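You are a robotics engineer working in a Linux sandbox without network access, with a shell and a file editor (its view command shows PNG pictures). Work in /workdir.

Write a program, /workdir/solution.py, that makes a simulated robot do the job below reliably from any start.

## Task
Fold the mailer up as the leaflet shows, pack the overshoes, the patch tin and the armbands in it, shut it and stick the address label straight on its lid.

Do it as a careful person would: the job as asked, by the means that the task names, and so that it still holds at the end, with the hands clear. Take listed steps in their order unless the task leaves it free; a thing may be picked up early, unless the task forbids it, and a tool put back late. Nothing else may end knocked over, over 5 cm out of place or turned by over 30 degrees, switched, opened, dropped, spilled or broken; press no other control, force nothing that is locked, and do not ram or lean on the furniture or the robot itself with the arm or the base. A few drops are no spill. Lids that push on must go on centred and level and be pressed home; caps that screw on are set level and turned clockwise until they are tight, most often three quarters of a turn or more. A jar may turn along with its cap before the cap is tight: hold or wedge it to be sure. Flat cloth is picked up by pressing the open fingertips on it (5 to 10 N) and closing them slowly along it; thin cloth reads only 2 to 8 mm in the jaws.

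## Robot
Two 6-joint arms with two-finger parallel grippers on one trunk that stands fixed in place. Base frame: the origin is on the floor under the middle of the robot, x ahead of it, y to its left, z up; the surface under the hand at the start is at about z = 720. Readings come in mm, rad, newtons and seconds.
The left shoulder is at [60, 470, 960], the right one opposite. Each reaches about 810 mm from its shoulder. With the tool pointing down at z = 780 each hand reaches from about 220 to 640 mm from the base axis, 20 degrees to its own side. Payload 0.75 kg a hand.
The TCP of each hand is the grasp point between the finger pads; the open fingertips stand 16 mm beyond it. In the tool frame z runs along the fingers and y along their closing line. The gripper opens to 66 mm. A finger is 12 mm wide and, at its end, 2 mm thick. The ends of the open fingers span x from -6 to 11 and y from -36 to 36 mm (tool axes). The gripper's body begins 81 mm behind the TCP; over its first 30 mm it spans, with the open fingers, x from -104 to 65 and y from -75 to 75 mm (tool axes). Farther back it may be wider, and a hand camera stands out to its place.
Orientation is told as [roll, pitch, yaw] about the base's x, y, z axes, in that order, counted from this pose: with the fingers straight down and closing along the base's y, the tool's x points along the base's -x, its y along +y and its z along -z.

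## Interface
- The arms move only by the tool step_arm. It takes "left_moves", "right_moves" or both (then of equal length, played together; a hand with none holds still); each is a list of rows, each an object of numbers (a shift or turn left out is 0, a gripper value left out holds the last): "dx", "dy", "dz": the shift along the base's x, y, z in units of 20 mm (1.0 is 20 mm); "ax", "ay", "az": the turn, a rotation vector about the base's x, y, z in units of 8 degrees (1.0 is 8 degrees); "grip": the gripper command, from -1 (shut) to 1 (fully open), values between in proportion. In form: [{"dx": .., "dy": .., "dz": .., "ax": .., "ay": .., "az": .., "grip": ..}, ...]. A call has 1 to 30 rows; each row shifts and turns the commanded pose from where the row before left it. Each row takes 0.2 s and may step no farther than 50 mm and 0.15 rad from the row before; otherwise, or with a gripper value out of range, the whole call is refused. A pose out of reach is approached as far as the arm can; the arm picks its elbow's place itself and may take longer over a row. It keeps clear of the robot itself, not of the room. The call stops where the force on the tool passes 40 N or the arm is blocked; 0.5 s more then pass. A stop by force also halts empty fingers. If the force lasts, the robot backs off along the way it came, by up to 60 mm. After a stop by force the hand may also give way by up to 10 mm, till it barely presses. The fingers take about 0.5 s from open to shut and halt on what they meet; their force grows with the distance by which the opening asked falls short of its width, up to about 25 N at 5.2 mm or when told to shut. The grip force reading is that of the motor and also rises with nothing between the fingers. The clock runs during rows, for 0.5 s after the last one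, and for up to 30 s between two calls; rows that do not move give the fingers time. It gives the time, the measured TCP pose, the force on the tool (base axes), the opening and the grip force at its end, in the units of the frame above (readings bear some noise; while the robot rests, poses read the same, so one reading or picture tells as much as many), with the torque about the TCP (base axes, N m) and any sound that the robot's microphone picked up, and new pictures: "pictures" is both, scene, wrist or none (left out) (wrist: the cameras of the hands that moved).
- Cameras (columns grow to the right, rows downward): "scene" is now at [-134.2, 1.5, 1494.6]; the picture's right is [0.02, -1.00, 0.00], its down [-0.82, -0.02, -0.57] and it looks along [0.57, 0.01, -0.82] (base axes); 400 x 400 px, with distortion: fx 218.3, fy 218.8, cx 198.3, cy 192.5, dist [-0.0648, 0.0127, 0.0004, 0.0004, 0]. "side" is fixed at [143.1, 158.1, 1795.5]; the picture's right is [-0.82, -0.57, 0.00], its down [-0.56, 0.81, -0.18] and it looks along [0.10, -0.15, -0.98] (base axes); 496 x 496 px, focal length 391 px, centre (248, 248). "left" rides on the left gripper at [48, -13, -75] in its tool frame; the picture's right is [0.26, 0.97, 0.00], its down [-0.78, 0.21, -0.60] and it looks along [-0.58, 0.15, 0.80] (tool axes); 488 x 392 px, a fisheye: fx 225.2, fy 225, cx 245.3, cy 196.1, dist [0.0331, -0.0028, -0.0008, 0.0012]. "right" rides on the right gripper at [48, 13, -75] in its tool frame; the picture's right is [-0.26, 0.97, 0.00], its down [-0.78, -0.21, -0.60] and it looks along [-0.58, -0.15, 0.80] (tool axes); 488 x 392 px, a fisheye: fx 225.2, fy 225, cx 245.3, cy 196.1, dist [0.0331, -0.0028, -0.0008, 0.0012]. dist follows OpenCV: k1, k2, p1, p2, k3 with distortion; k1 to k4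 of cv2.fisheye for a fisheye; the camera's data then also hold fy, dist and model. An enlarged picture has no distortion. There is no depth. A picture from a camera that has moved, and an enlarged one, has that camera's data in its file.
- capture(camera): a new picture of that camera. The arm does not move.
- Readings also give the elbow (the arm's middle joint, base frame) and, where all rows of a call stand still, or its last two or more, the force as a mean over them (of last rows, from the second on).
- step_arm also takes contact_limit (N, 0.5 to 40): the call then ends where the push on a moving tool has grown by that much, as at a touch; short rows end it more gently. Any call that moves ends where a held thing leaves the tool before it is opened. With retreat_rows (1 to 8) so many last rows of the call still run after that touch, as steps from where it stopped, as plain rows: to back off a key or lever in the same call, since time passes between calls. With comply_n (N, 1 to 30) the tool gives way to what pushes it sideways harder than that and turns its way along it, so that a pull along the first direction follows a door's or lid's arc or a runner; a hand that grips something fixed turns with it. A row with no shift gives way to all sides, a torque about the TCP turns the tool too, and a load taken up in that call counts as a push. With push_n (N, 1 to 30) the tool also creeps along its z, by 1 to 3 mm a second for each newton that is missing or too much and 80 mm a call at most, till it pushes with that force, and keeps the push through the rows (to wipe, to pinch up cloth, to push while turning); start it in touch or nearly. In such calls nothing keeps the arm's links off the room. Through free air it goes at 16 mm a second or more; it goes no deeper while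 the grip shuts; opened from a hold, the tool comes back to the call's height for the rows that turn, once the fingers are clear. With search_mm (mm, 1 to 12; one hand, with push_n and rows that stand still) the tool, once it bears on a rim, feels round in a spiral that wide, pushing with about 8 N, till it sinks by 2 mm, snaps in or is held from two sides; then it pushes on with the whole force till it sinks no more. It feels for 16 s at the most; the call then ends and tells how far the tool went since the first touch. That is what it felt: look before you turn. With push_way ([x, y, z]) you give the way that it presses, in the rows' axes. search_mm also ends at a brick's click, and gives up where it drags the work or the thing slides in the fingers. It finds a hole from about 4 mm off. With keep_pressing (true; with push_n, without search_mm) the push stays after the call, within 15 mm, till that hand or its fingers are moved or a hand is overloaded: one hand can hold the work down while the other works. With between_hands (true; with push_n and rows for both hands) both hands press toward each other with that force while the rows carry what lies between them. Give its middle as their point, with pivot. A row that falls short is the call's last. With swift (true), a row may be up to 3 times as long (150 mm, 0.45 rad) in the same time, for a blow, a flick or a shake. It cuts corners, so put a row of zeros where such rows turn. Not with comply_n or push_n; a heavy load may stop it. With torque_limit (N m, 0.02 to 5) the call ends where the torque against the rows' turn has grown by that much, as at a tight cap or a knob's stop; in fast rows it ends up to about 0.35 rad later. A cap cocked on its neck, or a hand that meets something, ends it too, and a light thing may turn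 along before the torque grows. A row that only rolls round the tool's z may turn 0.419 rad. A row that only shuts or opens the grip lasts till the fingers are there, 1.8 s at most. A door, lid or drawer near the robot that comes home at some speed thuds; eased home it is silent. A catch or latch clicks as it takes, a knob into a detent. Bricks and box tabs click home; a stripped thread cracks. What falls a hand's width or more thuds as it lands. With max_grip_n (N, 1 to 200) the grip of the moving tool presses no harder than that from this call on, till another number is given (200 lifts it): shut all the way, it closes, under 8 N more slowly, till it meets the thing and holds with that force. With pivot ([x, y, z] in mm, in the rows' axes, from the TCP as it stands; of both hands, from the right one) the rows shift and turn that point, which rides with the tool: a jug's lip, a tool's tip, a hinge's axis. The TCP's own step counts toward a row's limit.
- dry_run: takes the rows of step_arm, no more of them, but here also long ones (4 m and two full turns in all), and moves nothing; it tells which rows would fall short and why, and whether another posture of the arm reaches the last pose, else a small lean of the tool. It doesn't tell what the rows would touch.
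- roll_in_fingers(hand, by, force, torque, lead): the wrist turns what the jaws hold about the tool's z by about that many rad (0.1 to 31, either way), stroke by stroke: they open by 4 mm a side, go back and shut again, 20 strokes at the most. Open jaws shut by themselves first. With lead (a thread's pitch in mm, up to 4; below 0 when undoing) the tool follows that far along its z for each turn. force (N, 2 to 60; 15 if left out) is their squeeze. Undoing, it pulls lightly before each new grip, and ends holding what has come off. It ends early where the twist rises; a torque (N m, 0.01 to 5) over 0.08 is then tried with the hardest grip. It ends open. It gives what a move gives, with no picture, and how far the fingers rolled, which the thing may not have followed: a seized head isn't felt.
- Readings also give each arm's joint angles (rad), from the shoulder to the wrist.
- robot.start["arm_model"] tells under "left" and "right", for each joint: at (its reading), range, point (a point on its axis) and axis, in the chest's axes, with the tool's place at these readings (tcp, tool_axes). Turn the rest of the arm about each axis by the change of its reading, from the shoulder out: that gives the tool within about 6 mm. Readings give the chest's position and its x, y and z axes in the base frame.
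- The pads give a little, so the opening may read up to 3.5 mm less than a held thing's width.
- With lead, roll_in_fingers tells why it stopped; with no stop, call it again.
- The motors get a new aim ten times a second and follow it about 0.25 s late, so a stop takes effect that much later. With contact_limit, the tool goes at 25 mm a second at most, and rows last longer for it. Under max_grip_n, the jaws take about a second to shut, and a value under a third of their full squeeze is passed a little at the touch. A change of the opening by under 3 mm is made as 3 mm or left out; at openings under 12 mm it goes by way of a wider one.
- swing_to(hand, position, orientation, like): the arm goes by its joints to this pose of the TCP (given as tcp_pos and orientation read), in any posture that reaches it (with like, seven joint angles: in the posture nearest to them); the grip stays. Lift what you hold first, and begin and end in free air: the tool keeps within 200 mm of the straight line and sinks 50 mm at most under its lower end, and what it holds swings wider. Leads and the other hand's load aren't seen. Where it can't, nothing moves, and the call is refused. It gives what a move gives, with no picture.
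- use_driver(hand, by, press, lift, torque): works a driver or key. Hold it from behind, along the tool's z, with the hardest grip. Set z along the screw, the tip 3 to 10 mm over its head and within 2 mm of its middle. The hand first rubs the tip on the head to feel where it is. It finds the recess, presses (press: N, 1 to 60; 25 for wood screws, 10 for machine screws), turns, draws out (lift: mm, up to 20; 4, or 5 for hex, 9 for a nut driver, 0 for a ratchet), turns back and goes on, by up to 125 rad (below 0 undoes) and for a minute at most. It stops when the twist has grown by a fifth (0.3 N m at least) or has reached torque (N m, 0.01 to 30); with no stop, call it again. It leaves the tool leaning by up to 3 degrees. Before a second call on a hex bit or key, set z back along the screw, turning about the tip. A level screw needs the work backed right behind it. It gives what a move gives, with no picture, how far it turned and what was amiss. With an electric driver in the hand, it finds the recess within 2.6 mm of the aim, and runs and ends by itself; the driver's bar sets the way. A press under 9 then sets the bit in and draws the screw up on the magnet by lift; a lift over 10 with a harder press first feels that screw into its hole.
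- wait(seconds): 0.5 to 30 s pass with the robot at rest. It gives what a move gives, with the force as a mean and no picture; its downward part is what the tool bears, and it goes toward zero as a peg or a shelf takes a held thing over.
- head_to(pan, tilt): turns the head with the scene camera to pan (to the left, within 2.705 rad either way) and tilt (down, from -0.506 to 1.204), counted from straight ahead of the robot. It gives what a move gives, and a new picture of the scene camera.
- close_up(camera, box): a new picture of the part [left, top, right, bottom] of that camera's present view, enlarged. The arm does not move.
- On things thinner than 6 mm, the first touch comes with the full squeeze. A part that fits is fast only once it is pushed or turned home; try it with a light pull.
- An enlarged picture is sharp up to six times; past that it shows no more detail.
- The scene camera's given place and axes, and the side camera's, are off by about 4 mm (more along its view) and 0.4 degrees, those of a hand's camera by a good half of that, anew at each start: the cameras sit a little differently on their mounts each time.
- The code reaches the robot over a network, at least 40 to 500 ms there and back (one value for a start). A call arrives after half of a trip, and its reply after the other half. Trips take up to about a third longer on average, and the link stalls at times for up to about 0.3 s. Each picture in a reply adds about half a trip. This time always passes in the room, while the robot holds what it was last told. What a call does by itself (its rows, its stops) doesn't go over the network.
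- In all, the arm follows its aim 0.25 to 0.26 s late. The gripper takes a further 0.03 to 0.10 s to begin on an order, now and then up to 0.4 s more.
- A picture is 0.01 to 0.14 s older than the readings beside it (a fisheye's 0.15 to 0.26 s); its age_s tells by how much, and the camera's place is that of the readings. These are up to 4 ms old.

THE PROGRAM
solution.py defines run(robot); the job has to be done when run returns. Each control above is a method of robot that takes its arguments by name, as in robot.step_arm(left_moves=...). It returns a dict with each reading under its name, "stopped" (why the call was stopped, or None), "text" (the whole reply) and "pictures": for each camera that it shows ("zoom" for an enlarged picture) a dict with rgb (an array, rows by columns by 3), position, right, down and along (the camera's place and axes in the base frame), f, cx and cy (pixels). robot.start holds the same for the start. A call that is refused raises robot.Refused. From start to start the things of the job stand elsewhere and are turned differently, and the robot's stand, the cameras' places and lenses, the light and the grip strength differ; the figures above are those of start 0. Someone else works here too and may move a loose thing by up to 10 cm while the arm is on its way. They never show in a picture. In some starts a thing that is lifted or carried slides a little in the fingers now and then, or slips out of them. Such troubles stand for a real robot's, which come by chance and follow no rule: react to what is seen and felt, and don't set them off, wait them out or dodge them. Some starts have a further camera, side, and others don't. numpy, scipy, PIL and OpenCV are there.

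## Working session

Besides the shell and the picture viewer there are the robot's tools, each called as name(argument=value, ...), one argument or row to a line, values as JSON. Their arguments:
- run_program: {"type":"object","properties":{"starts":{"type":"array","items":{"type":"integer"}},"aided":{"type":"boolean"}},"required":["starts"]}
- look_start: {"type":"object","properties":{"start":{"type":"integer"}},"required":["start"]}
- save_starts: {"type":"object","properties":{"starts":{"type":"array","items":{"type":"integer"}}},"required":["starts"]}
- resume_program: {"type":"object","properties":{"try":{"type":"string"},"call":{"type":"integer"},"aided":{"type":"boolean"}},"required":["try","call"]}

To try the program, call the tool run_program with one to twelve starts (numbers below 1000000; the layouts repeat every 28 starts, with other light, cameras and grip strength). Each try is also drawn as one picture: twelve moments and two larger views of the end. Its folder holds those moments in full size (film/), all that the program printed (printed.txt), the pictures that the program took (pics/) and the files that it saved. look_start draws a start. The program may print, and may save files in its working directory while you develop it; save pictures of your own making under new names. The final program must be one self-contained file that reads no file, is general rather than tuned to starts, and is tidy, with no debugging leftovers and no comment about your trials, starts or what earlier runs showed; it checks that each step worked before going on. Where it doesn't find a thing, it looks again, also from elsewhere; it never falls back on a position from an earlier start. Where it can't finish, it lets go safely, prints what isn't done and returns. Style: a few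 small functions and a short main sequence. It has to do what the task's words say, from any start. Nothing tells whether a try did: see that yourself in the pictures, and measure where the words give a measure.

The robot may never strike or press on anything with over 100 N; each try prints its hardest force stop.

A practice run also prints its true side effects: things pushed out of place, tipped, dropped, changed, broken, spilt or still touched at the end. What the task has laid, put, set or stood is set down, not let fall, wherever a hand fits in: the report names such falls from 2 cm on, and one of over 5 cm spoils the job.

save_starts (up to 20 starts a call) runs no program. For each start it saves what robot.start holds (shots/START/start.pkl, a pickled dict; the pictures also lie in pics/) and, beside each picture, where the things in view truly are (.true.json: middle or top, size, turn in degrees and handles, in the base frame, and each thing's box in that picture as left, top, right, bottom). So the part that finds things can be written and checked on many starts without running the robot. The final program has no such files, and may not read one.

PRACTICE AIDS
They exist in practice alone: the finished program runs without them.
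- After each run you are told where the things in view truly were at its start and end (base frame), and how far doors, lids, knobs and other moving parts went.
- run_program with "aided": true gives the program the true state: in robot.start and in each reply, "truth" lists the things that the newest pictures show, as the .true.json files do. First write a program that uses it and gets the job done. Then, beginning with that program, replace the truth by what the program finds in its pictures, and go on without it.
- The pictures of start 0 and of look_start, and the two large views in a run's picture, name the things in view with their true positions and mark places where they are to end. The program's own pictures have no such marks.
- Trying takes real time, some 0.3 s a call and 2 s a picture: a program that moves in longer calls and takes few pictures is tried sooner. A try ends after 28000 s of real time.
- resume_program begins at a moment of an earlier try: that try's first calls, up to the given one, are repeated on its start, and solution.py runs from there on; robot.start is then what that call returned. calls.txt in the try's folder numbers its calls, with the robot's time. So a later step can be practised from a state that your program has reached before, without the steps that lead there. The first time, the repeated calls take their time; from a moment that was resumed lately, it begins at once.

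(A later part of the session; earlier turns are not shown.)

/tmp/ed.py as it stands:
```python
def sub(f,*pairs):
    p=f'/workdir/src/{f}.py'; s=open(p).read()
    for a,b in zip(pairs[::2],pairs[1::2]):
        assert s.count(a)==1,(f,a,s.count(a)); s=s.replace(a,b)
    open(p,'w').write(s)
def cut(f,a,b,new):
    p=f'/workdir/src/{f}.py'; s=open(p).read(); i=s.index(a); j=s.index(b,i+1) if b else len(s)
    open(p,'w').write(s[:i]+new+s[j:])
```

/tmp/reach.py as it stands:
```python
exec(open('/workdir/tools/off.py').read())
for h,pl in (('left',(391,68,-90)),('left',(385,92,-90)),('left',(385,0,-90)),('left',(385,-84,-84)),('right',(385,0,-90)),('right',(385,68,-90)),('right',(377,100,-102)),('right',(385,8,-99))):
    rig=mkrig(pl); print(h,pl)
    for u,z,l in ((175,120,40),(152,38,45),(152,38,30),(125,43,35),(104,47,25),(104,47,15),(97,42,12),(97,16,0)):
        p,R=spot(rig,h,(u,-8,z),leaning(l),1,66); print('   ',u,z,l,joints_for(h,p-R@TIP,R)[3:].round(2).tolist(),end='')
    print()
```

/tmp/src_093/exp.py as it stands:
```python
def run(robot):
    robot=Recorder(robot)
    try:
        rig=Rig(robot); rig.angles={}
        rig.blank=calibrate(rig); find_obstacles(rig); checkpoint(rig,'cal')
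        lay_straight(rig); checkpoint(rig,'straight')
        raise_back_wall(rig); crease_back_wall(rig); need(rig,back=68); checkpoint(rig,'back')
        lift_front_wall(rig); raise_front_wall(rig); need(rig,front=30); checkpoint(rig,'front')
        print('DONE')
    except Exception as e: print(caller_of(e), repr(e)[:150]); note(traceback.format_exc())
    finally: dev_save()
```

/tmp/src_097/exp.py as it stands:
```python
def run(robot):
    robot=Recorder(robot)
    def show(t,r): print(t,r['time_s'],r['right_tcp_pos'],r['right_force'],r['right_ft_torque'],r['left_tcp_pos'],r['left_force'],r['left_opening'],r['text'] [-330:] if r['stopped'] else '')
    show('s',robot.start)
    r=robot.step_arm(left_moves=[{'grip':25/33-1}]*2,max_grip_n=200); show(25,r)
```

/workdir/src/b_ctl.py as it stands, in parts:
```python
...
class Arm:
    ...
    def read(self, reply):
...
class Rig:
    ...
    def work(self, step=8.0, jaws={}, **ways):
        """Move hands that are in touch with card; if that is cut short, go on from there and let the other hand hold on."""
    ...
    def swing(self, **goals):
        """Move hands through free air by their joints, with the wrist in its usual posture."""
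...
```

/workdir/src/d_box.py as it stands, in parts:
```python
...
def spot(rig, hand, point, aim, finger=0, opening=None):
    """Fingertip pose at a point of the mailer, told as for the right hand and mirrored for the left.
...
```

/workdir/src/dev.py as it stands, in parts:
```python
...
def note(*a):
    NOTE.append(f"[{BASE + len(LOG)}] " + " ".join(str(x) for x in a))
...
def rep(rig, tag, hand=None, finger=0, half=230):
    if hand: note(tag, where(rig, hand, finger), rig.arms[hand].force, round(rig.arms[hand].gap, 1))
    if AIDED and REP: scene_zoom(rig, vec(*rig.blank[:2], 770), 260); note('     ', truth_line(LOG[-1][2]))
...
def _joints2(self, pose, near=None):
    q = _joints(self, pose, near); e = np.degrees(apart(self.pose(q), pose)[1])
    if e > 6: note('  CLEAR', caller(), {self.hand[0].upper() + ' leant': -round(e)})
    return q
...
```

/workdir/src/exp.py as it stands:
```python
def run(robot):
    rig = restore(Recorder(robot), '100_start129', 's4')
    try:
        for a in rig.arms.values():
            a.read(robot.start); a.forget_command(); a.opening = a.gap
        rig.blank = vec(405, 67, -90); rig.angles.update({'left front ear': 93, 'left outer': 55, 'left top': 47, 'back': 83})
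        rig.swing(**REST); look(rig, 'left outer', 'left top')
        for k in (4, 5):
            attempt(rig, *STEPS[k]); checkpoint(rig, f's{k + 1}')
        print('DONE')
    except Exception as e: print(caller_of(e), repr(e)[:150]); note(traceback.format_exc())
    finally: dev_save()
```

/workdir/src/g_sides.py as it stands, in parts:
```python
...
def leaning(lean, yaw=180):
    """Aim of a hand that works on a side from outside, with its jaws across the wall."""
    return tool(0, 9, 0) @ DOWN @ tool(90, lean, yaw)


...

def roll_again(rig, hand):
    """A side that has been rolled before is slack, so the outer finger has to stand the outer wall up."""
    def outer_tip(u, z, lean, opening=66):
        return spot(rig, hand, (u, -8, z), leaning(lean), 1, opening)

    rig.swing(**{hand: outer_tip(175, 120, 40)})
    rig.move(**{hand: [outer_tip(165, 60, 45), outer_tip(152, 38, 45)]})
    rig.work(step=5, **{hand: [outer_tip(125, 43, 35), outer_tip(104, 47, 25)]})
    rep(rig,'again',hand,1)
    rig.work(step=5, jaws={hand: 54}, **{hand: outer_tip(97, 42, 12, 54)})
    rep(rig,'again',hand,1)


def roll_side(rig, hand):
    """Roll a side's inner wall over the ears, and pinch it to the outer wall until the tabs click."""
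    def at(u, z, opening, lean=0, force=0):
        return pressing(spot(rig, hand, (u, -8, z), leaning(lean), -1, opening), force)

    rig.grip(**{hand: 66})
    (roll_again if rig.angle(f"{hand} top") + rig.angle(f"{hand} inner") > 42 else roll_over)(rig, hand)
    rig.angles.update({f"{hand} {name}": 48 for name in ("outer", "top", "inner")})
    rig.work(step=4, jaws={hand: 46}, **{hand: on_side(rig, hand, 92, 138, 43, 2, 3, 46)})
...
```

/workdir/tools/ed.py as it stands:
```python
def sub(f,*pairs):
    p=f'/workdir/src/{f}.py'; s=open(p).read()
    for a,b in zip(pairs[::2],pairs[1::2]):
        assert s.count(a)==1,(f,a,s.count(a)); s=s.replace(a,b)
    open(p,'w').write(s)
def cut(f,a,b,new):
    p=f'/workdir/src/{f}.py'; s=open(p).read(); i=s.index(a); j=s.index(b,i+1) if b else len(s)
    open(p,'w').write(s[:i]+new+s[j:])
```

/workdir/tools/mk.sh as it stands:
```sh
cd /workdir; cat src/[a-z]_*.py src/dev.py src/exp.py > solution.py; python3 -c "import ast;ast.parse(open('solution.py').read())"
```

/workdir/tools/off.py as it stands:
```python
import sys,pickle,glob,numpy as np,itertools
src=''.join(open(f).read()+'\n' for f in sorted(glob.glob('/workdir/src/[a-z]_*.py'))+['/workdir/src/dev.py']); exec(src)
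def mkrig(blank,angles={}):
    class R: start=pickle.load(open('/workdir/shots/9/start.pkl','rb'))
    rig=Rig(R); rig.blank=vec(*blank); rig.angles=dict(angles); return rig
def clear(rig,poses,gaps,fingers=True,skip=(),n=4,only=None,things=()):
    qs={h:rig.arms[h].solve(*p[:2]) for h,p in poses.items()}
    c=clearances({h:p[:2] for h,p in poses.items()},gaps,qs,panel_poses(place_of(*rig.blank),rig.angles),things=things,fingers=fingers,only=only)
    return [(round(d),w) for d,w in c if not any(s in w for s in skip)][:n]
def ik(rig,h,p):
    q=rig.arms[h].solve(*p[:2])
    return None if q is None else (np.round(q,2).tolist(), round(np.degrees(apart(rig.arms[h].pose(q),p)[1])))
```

```bash
cd /workdir; python3 - <<'E'
exec(open('/workdir/tools/ed.py').read())
cut('g_sides','def roll_again','def roll_side','''def roll_again(rig, hand):
    """A side that has been rolled before is slack, so the outer finger has to stand the outer wall up."""
    def outer_tip(u, z, lean, opening):
        return spot(rig, hand, (u, -8, z), leaning(lean), 1, opening)

    rig.swing(**{hand: outer_tip(150, 130, 15, 66)})
    rig.work(jaws={hand: 60}, **{hand: outer_tip(146, 48, 15, 60)})
    rep(rig,'again',hand,1)
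    rig.work(step=5, **{hand: outer_tip(100, 47, 15, 60)})
    rep(rig,'again',hand,1)
    rig.work(step=5, jaws={hand: 54}, **{hand: outer_tip(97, 42, 9, 54)})
    rep(rig,'again',hand,1)


''')
sub('dev',"if e > 6: note(","if e > 6 and not (NOTE and 'leant' in NOTE[-1]): note(")
E
sh tools/mk.sh; sed -i 's/for u,z,l in .*/for u,z,l in ((150,130,15),(146,48,15),(100,47,15),(97,42,9)):/' /tmp/reach.py; python3 /tmp/reach.py
```

```text
left (391, 68, -90)
    150 130 15 [0.18, 0.66, -2.61]    146 48 15 [0.26, 0.43, -2.7]    100 47 15 [0.18, 0.47, -2.54]    97 42 9 [-0.01, 0.57, -2.33]
left (385, 92, -90)
    150 130 15 [0.2, 0.65, -2.68]    146 48 15 [0.31, 0.4, -2.79]    100 47 15 [0.22, 0.43, -2.61]    97 42 9 [0.0, 0.52, -2.37]
left (385, 0, -90)
    150 130 15 [0.1, 0.71, -2.42]    146 48 15 [0.14, 0.49, -2.45]    100 47 15 [0.08, 0.56, -2.34]    97 42 9 [-0.05, 0.68, -2.19]
left (385, -84, -84)
    150 130 15 [-0.02, 0.81, -2.07]    146 48 15 [-0.02, 0.62, -2.06]    100 47 15 [-0.04, 0.73, -2.01]    97 42 9 [-0.1, 0.9, -1.95]
right (385, 0, -90)
    150 130 15 [0.1, 0.71, -2.42]    146 48 15 [0.14, 0.49, -2.45]    100 47 15 [0.08, 0.56, -2.34]    97 42 9 [-0.05, 0.68, -2.19]
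right (385, 68, -90)
    150 130 15 [0.05, 0.8, -2.28]    146 48 15 [0.06, 0.61, -2.29]    100 47 15 [0.03, 0.7, -2.21]    97 42 9 [-0.06, 0.85, -2.11]
right (377, 100, -102)
    150 130 15 [-0.09, 0.84, -1.86]    146 48 15 [-0.11, 0.65, -1.83]    100 47 15 [-0.1, 0.77, -1.81]    97 42 9 [-0.13, 0.96, -1.79]
right (385, 8, -99)
    150 130 15 [-0.0, 0.69, -2.11]    146 48 15 [-0.01, 0.47, -2.1]    100 47 15 [-0.04, 0.56, -2.03]    97 42 9 [-0.11, 0.71, -1.95]
```

resume_program(
  try="100_start129",
  call=267,
  aided=true,
)

```text
start 129: the program ran to its end; ended at 783 s after 134 calls; force stops 0; side effects: none; picture: runs/102_start129/film.png
truly, at the start (base frame, mm): mailer middle [283.0, 107.0, 721.0], turned -68.0 degrees; overshoes middle [519.0, 462.0, 737.0], turned -37.0 degrees; mailer inside top [287.0, 108.0, 723.0], turned -68.0 degrees; patch tin middle [431.0, 510.0, 737.0], turned -121.0 degrees; armbands middle [369.0, 560.0, 737.0], turned -116.0 degrees; address label middle [376.0, -264.0, 795.0], turned -73.0 degrees; mailer right outer wall middle [330.0, -9.0, 721.0], turned to -0.0 degrees (shut 90.0, open 0.0); mailer right front ear middle [248.0, -30.0, 721.0], turned to -0.0 degrees (shut 90.0, open 0.0); mailer right wall top middle [343.0, -42.0, 721.0], turned to 0.0 degrees (shut 90.0, open 0.0); mailer front wall middle [204.0, 75.0, 721.0], turned to 0.0 degrees (shut 90.0, open 0.0); small order board middle [446.0, 507.0, 724.0], turned -121.0 degrees; mailer right back ear middle [404.0, 33.0, 721.0], turned to 0.0 degrees (shut 90.0, open 0.0); mailer right inner wall middle [356.0, -73.0, 721.0], turned to 0.0 degrees (shut 90.0, open 0.0); mailer back wall middle [363.0, 139.0, 721.0], turned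 to -0.0 degrees (shut 90.0, open 0.0); mailer left inner wall middle [211.0, 287.0, 721.0], turned to 0.0 degrees (shut 90.0, open 0.0); mailer left lid wing middle [402.0, 268.0, 721.0], turned to 0.0 degrees (shut 90.0, open 0.0)
truly, at the end (base frame, mm): mailer middle [391.0, 24.0, 721.0], turned -90.0 degrees; overshoes middle [519.0, 462.0, 737.0], turned -37.0 degrees; mailer inside top [395.0, 24.0, 723.0], turned -90.0 degrees; patch tin middle [431.0, 510.0, 737.0], turned -121.0 degrees; armbands middle [369.0, 560.0, 737.0], turned -116.0 degrees; address label middle [376.0, -264.0, 795.0], turned -73.0 degrees; mailer right lid wing middle [445.0, -82.0, 837.0], turned to -0.0 degrees (shut 90.0, open 0.0); mailer left lid wing middle [446.0, 129.0, 837.0], turned to 2.4 degrees (shut 90.0, open 0.0); mailer right wall top middle [390.0, -66.0, 785.0], turned to 81.5 degrees (shut 90.0, open 0.0); label feeder middle [418.0, -251.0, 757.0], turned -73.0 degrees; mailer right front ear middle [360.0, -66.0, 752.0], turned to 89.5 degrees (shut 90.0, open 0.0); mailer right outer wall middle [390.0, -70.0, 753.0], turned to 89.6 degrees (shut 90.0, open 0.0); mailer left wall top middle [391.0, 114.0, 785.0], turned to 82.3 degrees (shut 90.0, open 0.0); mailer right inner wall middle [390.0, -63.0, 755.0], turned to 97.8 degrees (shut 90.0, open 0.0); mailer left outer wall middle [392.0, 117.0, 753.0], turned to 89.6 degrees (shut 90.0, open 0.0); mailer left front ear middle [361.0, 114.0, 752.0], turned to 89.5 degrees (shut 90.0, open 0.0)
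truly, parts that move: mailer right outer wall turns from 90 (shut) to 0 (open) degrees: -0 at the start, -0 to 90.6 on the way, 89.6 at the end; mailer right front ear turns from 90 (shut) to 0 (open) degrees: -0 at the start, -1.1 to 160.2 on the way, 89.5 at the end; mailer right wall top turns from 90 (shut) to 0 (open) degrees: 0 at the start, 0 to 99.4 on the way, 81.5 at the end; mailer front wall turns from 90 (shut) to 0 (open) degrees: 0 at the start, 0 to 89.9 on the way, 89.9 at the end; mailer right back ear turns from 90 (shut) to 0 (open) degrees: 0 at the start, 0 to 94.8 on the way, 94.8 at the end; mailer right inner wall turns from 90 (shut) to 0 (open) degrees: 0 at the start, -0.1 to 99.9 on the way, 97.8 at the end; mailer back wall turns from 90 (shut) to 0 (open) degrees: -0 at the start, -0 to 91.7 on the way, 89.4 at the end; mailer left inner wall turns from 90 (shut) to 0 (open) degrees: 0 at the start, 0 to 102.8 on the way, 97 at the end
DONE
```

```bash
cd /workdir; cut -c1-200 runs/102_start129/notes.txt | head -90
```

```text
[208]        Lwato=48 Linwa=62 Lliwi=3 Lfrea=86 mailer@[407.0, 68.0, 721.0],-89.0,0
[208] SEE look [404.  67. -90.] moved [-1.  0.  0.] err [0. 0. 0.] doubt 82 left outer:53/ left top:99/48.5 back:83/ front:50/
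[211]        frwa=50 Rfrea=-1 Rbaea=87 li=1 Lfrea=86 bawa=82 Linwa=62 mailer@[407.0, 68.0, 721.0],-89.0,0
[211] SEE approach [404.  67. -90.] moved [-0. -0. -0.] err [-0. -0. -0.] doubt 50 back:83/81.9 front:51/49.5
[216] taken [ 33.6 -54.6   3.9] [ 7.9 16.5 11.3] 3.8
[217]       frwa=83 Rfrea=-1 bawa=79 Lfrea=86 Lbaea=88 Linwa=62 mailer@[406.0, 71.0, 721.0],-90.0,0
[219]        frwa=83 Rfrea=-1 bawa=80 Lfrea=86 Lbaea=87 Linwa=62 mailer@[393.0, 69.0, 721.0],-91.0,0
[219] SEE carry [391.  69. -91.] moved [ 6.  1. -1.] err [1. 0. 1.] doubt 64 back:81/79.8 front:82/82.6
[222] upright [109.2  51.3 116. ] [17.  -4.9 -5.9] 0.0
[223]       Lliwi=3 frwa=83 Rfrea=-1 Linwa=62 Lwato=49 Lbaea=88 li=4 Louwa=51 bawa=92 mailer@[392.0, 69.0, 722.0],-91.0,1
[227]        frwa=83 Rfrea=-1 bawa=85 Lfrea=86 li=1 Lbaea=88 mailer@[392.0, 69.0, 721.0],-91.0,0
[227] SEE right_back_wall [391.  69. -91.] moved [-1. -0.  0.] err [1. 0. 1.] doubt 62 back:87/85.3 front:82/82.6
[230] again [143.6  -9.8  51.4] [-2.2 -0.3 13.7] 60.5
[231]       Linwa=65 Lwato=53 frwa=82 Louwa=52 Lfrea=93 Rfrea=-1 Lbaea=88 Lliwi=3 bawa=85 mailer@[392.0, 69.0, 721.0],-91.0,0
[232] again [101.6  -7.6  46.5] [-8.9 10.8  2.5] 60.2
[233]       Linwa=64 Lwato=52 Lfrea=94 Louwa=80 frwa=88 Lbaea=88 Rfrea=-1 Lliwi=3 bawa=85 mailer@[391.0, 68.0, 721.0],-91.0,0
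[234] again [99.1 -7.6 41.7] [-8.8 11.5  3.3] 54.5
[235]       Linwa=66 Lwato=55 Lfrea=94 Louwa=82 frwa=88 Lbaea=88 Rfrea=-1 Lliwi=3 bawa=85 mailer@[391.0, 68.0, 721.0],-91.0,0
[237] 38 [56.9 -7.1 16.7] [-7.8  9.7  4.1] 37.9
[238]       Linwa=86 Lfrea=89 Louwa=88 Lwato=67 Lbaea=89 frwa=88 Rfrea=-1 bawa=85 Lliwi=3 mailer@[391.0, 68.0, 721.0],-91.0,0
[239] 26 [68.9 -8.6 12.4] [ 4.7 -7.3 -0.3] 26.0
[240]       Lfrea=89 Linwa=91 Louwa=89 Lwato=74 Lbaea=89 frwa=88 Rfrea=-1 bawa=85 Lliwi=3 mailer@[391.0, 67.0, 721.0],-91.0,0
[241] 17 [75.1 -8.4 10.8] [  7.7 -11.9   4.4] 18.1
[242]       Lfrea=89 Linwa=96 Louwa=89 Lwato=75 Lbaea=89 frwa=88 Rfrea=-1 bawa=85 Lliwi=3 mailer@[391.0, 67.0, 721.0],-91.0,0
[243]   TEXT ['stopped in row 2 (left hand): the held thing left the tool; the commanded p']
[244] 9 [ 85.  -10.7   7.7] [-6.8  3.1  2.7] 9.2
[245]       Lfrea=90 Louwa=90 Linwa=103 Lwato=78 frwa=88 Lbaea=90 Rfrea=-1 bawa=85 Lliwi=3 mailer@[390.0, 68.0, 721.0],-90.0,0
[247]   TEXT ['heard: click, click']
[249] rolled [86.3 -9.5 10.8] [-11.9  13.3   6.7] 9.2
[250]       Louwa=90 Linwa=97 Lfrea=90 Lwato=83 Lbaea=90 frwa=89 Rfrea=-1 Rouwa=1 bawa=88 Lliwi=3 mailer@[389.0, 70.0, 722.0],-90.0,0
[255] clicks 2
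[256]        frwa=89 Rfrea=-1 Rouwa=1 bawa=88 Lfrea=90 Linwa=97 Louwa=90 Lwato=82 li=1 mailer@[389.0, 69.0, 721.0],-90.0,0
[256] SEE roll_side [388.  69. -91.] moved [-2.  1. -0.] err [ 2.  1. -0.] doubt 46 back:89/87.9 front:88/88.8
[262] CHECKPOINT s5
[265]        frwa=89 Lwato=82 Lfrea=90 Linwa=97 Louwa=90 li=1 Lliwi=3 Lbaea=90 bawa=88 mailer@[392.0, 71.0, 721.0],-90.0,0
[265] SEE approach [391.  71. -91.] moved [3. 2. 0.] err [ 2.  1. -0.] doubt 46 back:89/88.0 front:88/88.8
[270] taken [ 33.6 -52.8   4.9] [-0.1 -2.8 15.1] 2.0
[271]       frwa=89 Lfrea=90 Linwa=97 Louwa=90 Lwato=82 Lbaea=90 bawa=88 Lliwi=2 Rfrea=-1 mailer@[393.0, 67.0, 722.0],-90.0,0
[273]        frwa=89 Lfrea=90 Linwa=97 Louwa=90 Lwato=82 Lbaea=90 bawa=88 Lliwi=2 Rfrea=-1 mailer@[389.0, 64.0, 722.0],-98.0,0
[273] SEE carry [388.  64. -98.] moved [ 3. -4.  1.] err [2. 0. 0.] doubt 77 back:89/88.5 front:88/89.3
[278] front ear [ 58.1 -28.6  29.4] [ -7.4 -12.2   3.8] 0.0
[279]       Rfrea=160 frwa=90 Lfrea=90 Linwa=97 Louwa=90 Lwato=82 Lbaea=90 bawa=88 mailer@[388.0, 65.0, 722.0],-98.0,0
[281]        frwa=90 Lfrea=90 Linwa=97 Louwa=90 Lwato=82 Lbaea=90 Rfrea=94 bawa=88 Rbaea=87 mailer@[388.0, 65.0, 722.0],-98.0,0
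[281] SEE fold_ear [388.  64. -99.] moved [ 0.  1. -1.] err [ 3.  0. -0.] doubt 74 right front ear:93/94.0 back:90/88.5 front:88/89.6
[283]        frwa=90 Lfrea=90 Linwa=97 Louwa=90 Lwato=82 Lbaea=90 bawa=88 Rfrea=94 mailer@[384.0, 139.0, 722.0],-99.0,0
[283] SEE carry [ 383.  138. -100.] moved [-2. -2. -1.] err [ 2. -0. -0.] doubt 77 back:89/88.5 front:88/89.6
[287] tipped [ 40.1 -39.1  53.4] [-12.9   6.    3.3] 2.0
[288]       frwa=89 Lfrea=90 Linwa=97 Louwa=90 Lwato=82 Lbaea=90 bawa=88 Rfrea=94 mailer@[392.0, 139.0, 747.0],-99.0,27
[290] under [205.7 -22.1  17.1] [-4.9 -9.5  5.8] 60.2
[291]       frwa=89 Lfrea=90 Linwa=97 Louwa=90 Rouwa=1 Lwato=82 Lbaea=90 Rfrea=94 mailer@[393.0, 140.0, 747.0],-99.0,27
[292] bent [190.7 -11.4  26.3] [ -7.3 -12.8   4.4] 60.3
[293]       Rinwa=9 Rwato=10 frwa=90 Lfrea=90 Linwa=97 Louwa=90 Rouwa=14 Lwato=82 Rfrea=94 Lbaea=90 mailer@[387.0, 143.0, 722.0],-97.0,0
[296] stood [77.3 -7.6 78.3] [-11.5 -24.1   3.7] 61.7
[297]       Rinwa=6 Rwato=38 frwa=90 Lfrea=90 Linwa=97 Louwa=90 Rouwa=91 Lwato=82 Rfrea=95 mailer@[387.0, 143.0, 721.0],-97.0,0
[301]        frwa=90 Lfrea=90 Linwa=97 Louwa=90 Lwato=82 Lbaea=90 bawa=89 Rfrea=94 Lliwi=2 mailer@[387.0, 143.0, 722.0],-97.0,0
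[301] SEE raise_side [387. 142. -97.] moved [4. 4. 2.] err [ 3. -0.  0.] doubt 50 right outer:48/ right top:22/ back:90/88.6 front:88/89.5
[303]        frwa=89 Lfrea=90 Linwa=97 Louwa=90 Lwato=82 Lbaea=90 bawa=89 Rfrea=94 Rinwa=1 mailer@[383.0, 67.0, 722.0],-100.0,0
[303] SEE carry [ 383.   67. -100.] moved [-2. -1. -1.] err [3. 0. 0.] doubt 48 back:90/88.6 front:88/89.4
[307] (75, 60) [81.  -7.1 94.8] [ -7.4 -12.8   2.5] 65.9
[308]       Rinwa=3 Rwato=23 frwa=89 Lfrea=90 Linwa=97 Louwa=90 Rouwa=90 Rfrea=94 Lwato=82 mailer@[383.0, 67.0, 722.0],-100.0,0
[309] (90, 75) [51.  -6.  78.8] [ -7.7 -16.4   2.8] 65.7
[310]       Rwato=64 Rinwa=10 frwa=89 Lfrea=90 Rouwa=90 Rfrea=94 Linwa=97 Louwa=90 Lwato=82 mailer@[383.0, 67.0, 722.0],-100.0,0
[311] (92, 100) [44.3 -6.  59.7] [ -7.2 -15.6   3.9] 65.9
[312]       Rwato=90 Rinwa=9 Rouwa=90 Rfrea=94 frwa=89 Lfrea=90 Linwa=97 Louwa=90 Lwato=82 mailer@[383.0, 67.0, 722.0],-100.0,0
[313] (92, 120) [46.5 -6.1 46.9] [ -7.5 -14.6   5.6] 65.9
[314]       Rwato=99 Rinwa=16 Rouwa=90 Rfrea=94 frwa=89 Lfrea=90 Linwa=97 Louwa=90 Lwato=82 mailer@[383.0, 67.0, 722.0],-100.0,0
[316] 38 [56.  -7.3 17.2] [ -4.5 -10.2   4.2] 39.2
[317]       Rinwa=51 Rouwa=90 Rfrea=93 Rwato=99 frwa=89 Lfrea=90 Linwa=97 Louwa=90 Lwato=82 Lbaea=90 mailer@[383.0, 67.0, 722.0],-100.0,0
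[318] 26 [66.1 -7.5 15.2] [ 8.9 17.  -3.4] 26.9
[319]       Rinwa=61 Rouwa=90 Rfrea=91 Rwato=98 frwa=89 Lfrea=90 Linwa=97 Louwa=90 Lwato=82 Lbaea=90 mailer@[383.0, 67.0, 721.0],-100.0,0
[320] 17 [72.  -7.3 16.3] [ 1.2  5.9 10.7] 20.9
[321]       Rinwa=82 Rouwa=89 Rfrea=89 Rwato=85 frwa=89 Lfrea=90 Linwa=97 Louwa=90 Lwato=82 Lbaea=90 mailer@[383.0, 67.0, 721.0],-100.0,0
[322]   TEXT ['heard: click, click', 'stopped in row 2 (right hand): the held thing left the tool; the commanded ']
[323] 9 [84.2 -8.8 12.9] [ -7.1 -13.4   4.1] 9.7
[324]       Rouwa=90 Rinwa=99 Rfrea=90 Rwato=81 frwa=90 Lfrea=90 Linwa=97 Louwa=90 Lwato=82 Lbaea=90 mailer@[382.0, 67.0, 722.0],-100.0,0
[329] clicks 2
[330]        frwa=90 Lfrea=90 Linwa=97 Louwa=90 Lwato=82 Lbaea=90 bawa=89 Rfrea=90 Rinwa=98 Rouwa=90 mailer@[382.0, 68.0, 722.0],-100.0,0
[330] SEE roll_side [ 382.   68. -100.] moved [-1.  1. -0.] err [3. 0. 0.] doubt 59 lid:1/ flap:-0/
[332]        frwa=90 Lfrea=90 Linwa=97 Louwa=90 Lwato=82 Lbaea=90 bawa=89 Rfrea=90 Rinwa=98 Rouwa=90 mailer@[389.0, 25.0, 722.0],-91.0,0
[332] SEE carry [389.  25. -91.] moved [-1. -1. -1.] err [3. 1. 1.] doubt 43 lid:1/ flap:-0/
[338] CHECKPOINT s6
```

```bash
cd /workdir; cp src/full.txt src/exp.py; sh tools/mk.sh; rm -rf /tmp/src_103; cp -r src /tmp/src_103
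```

```text
(no output)
```

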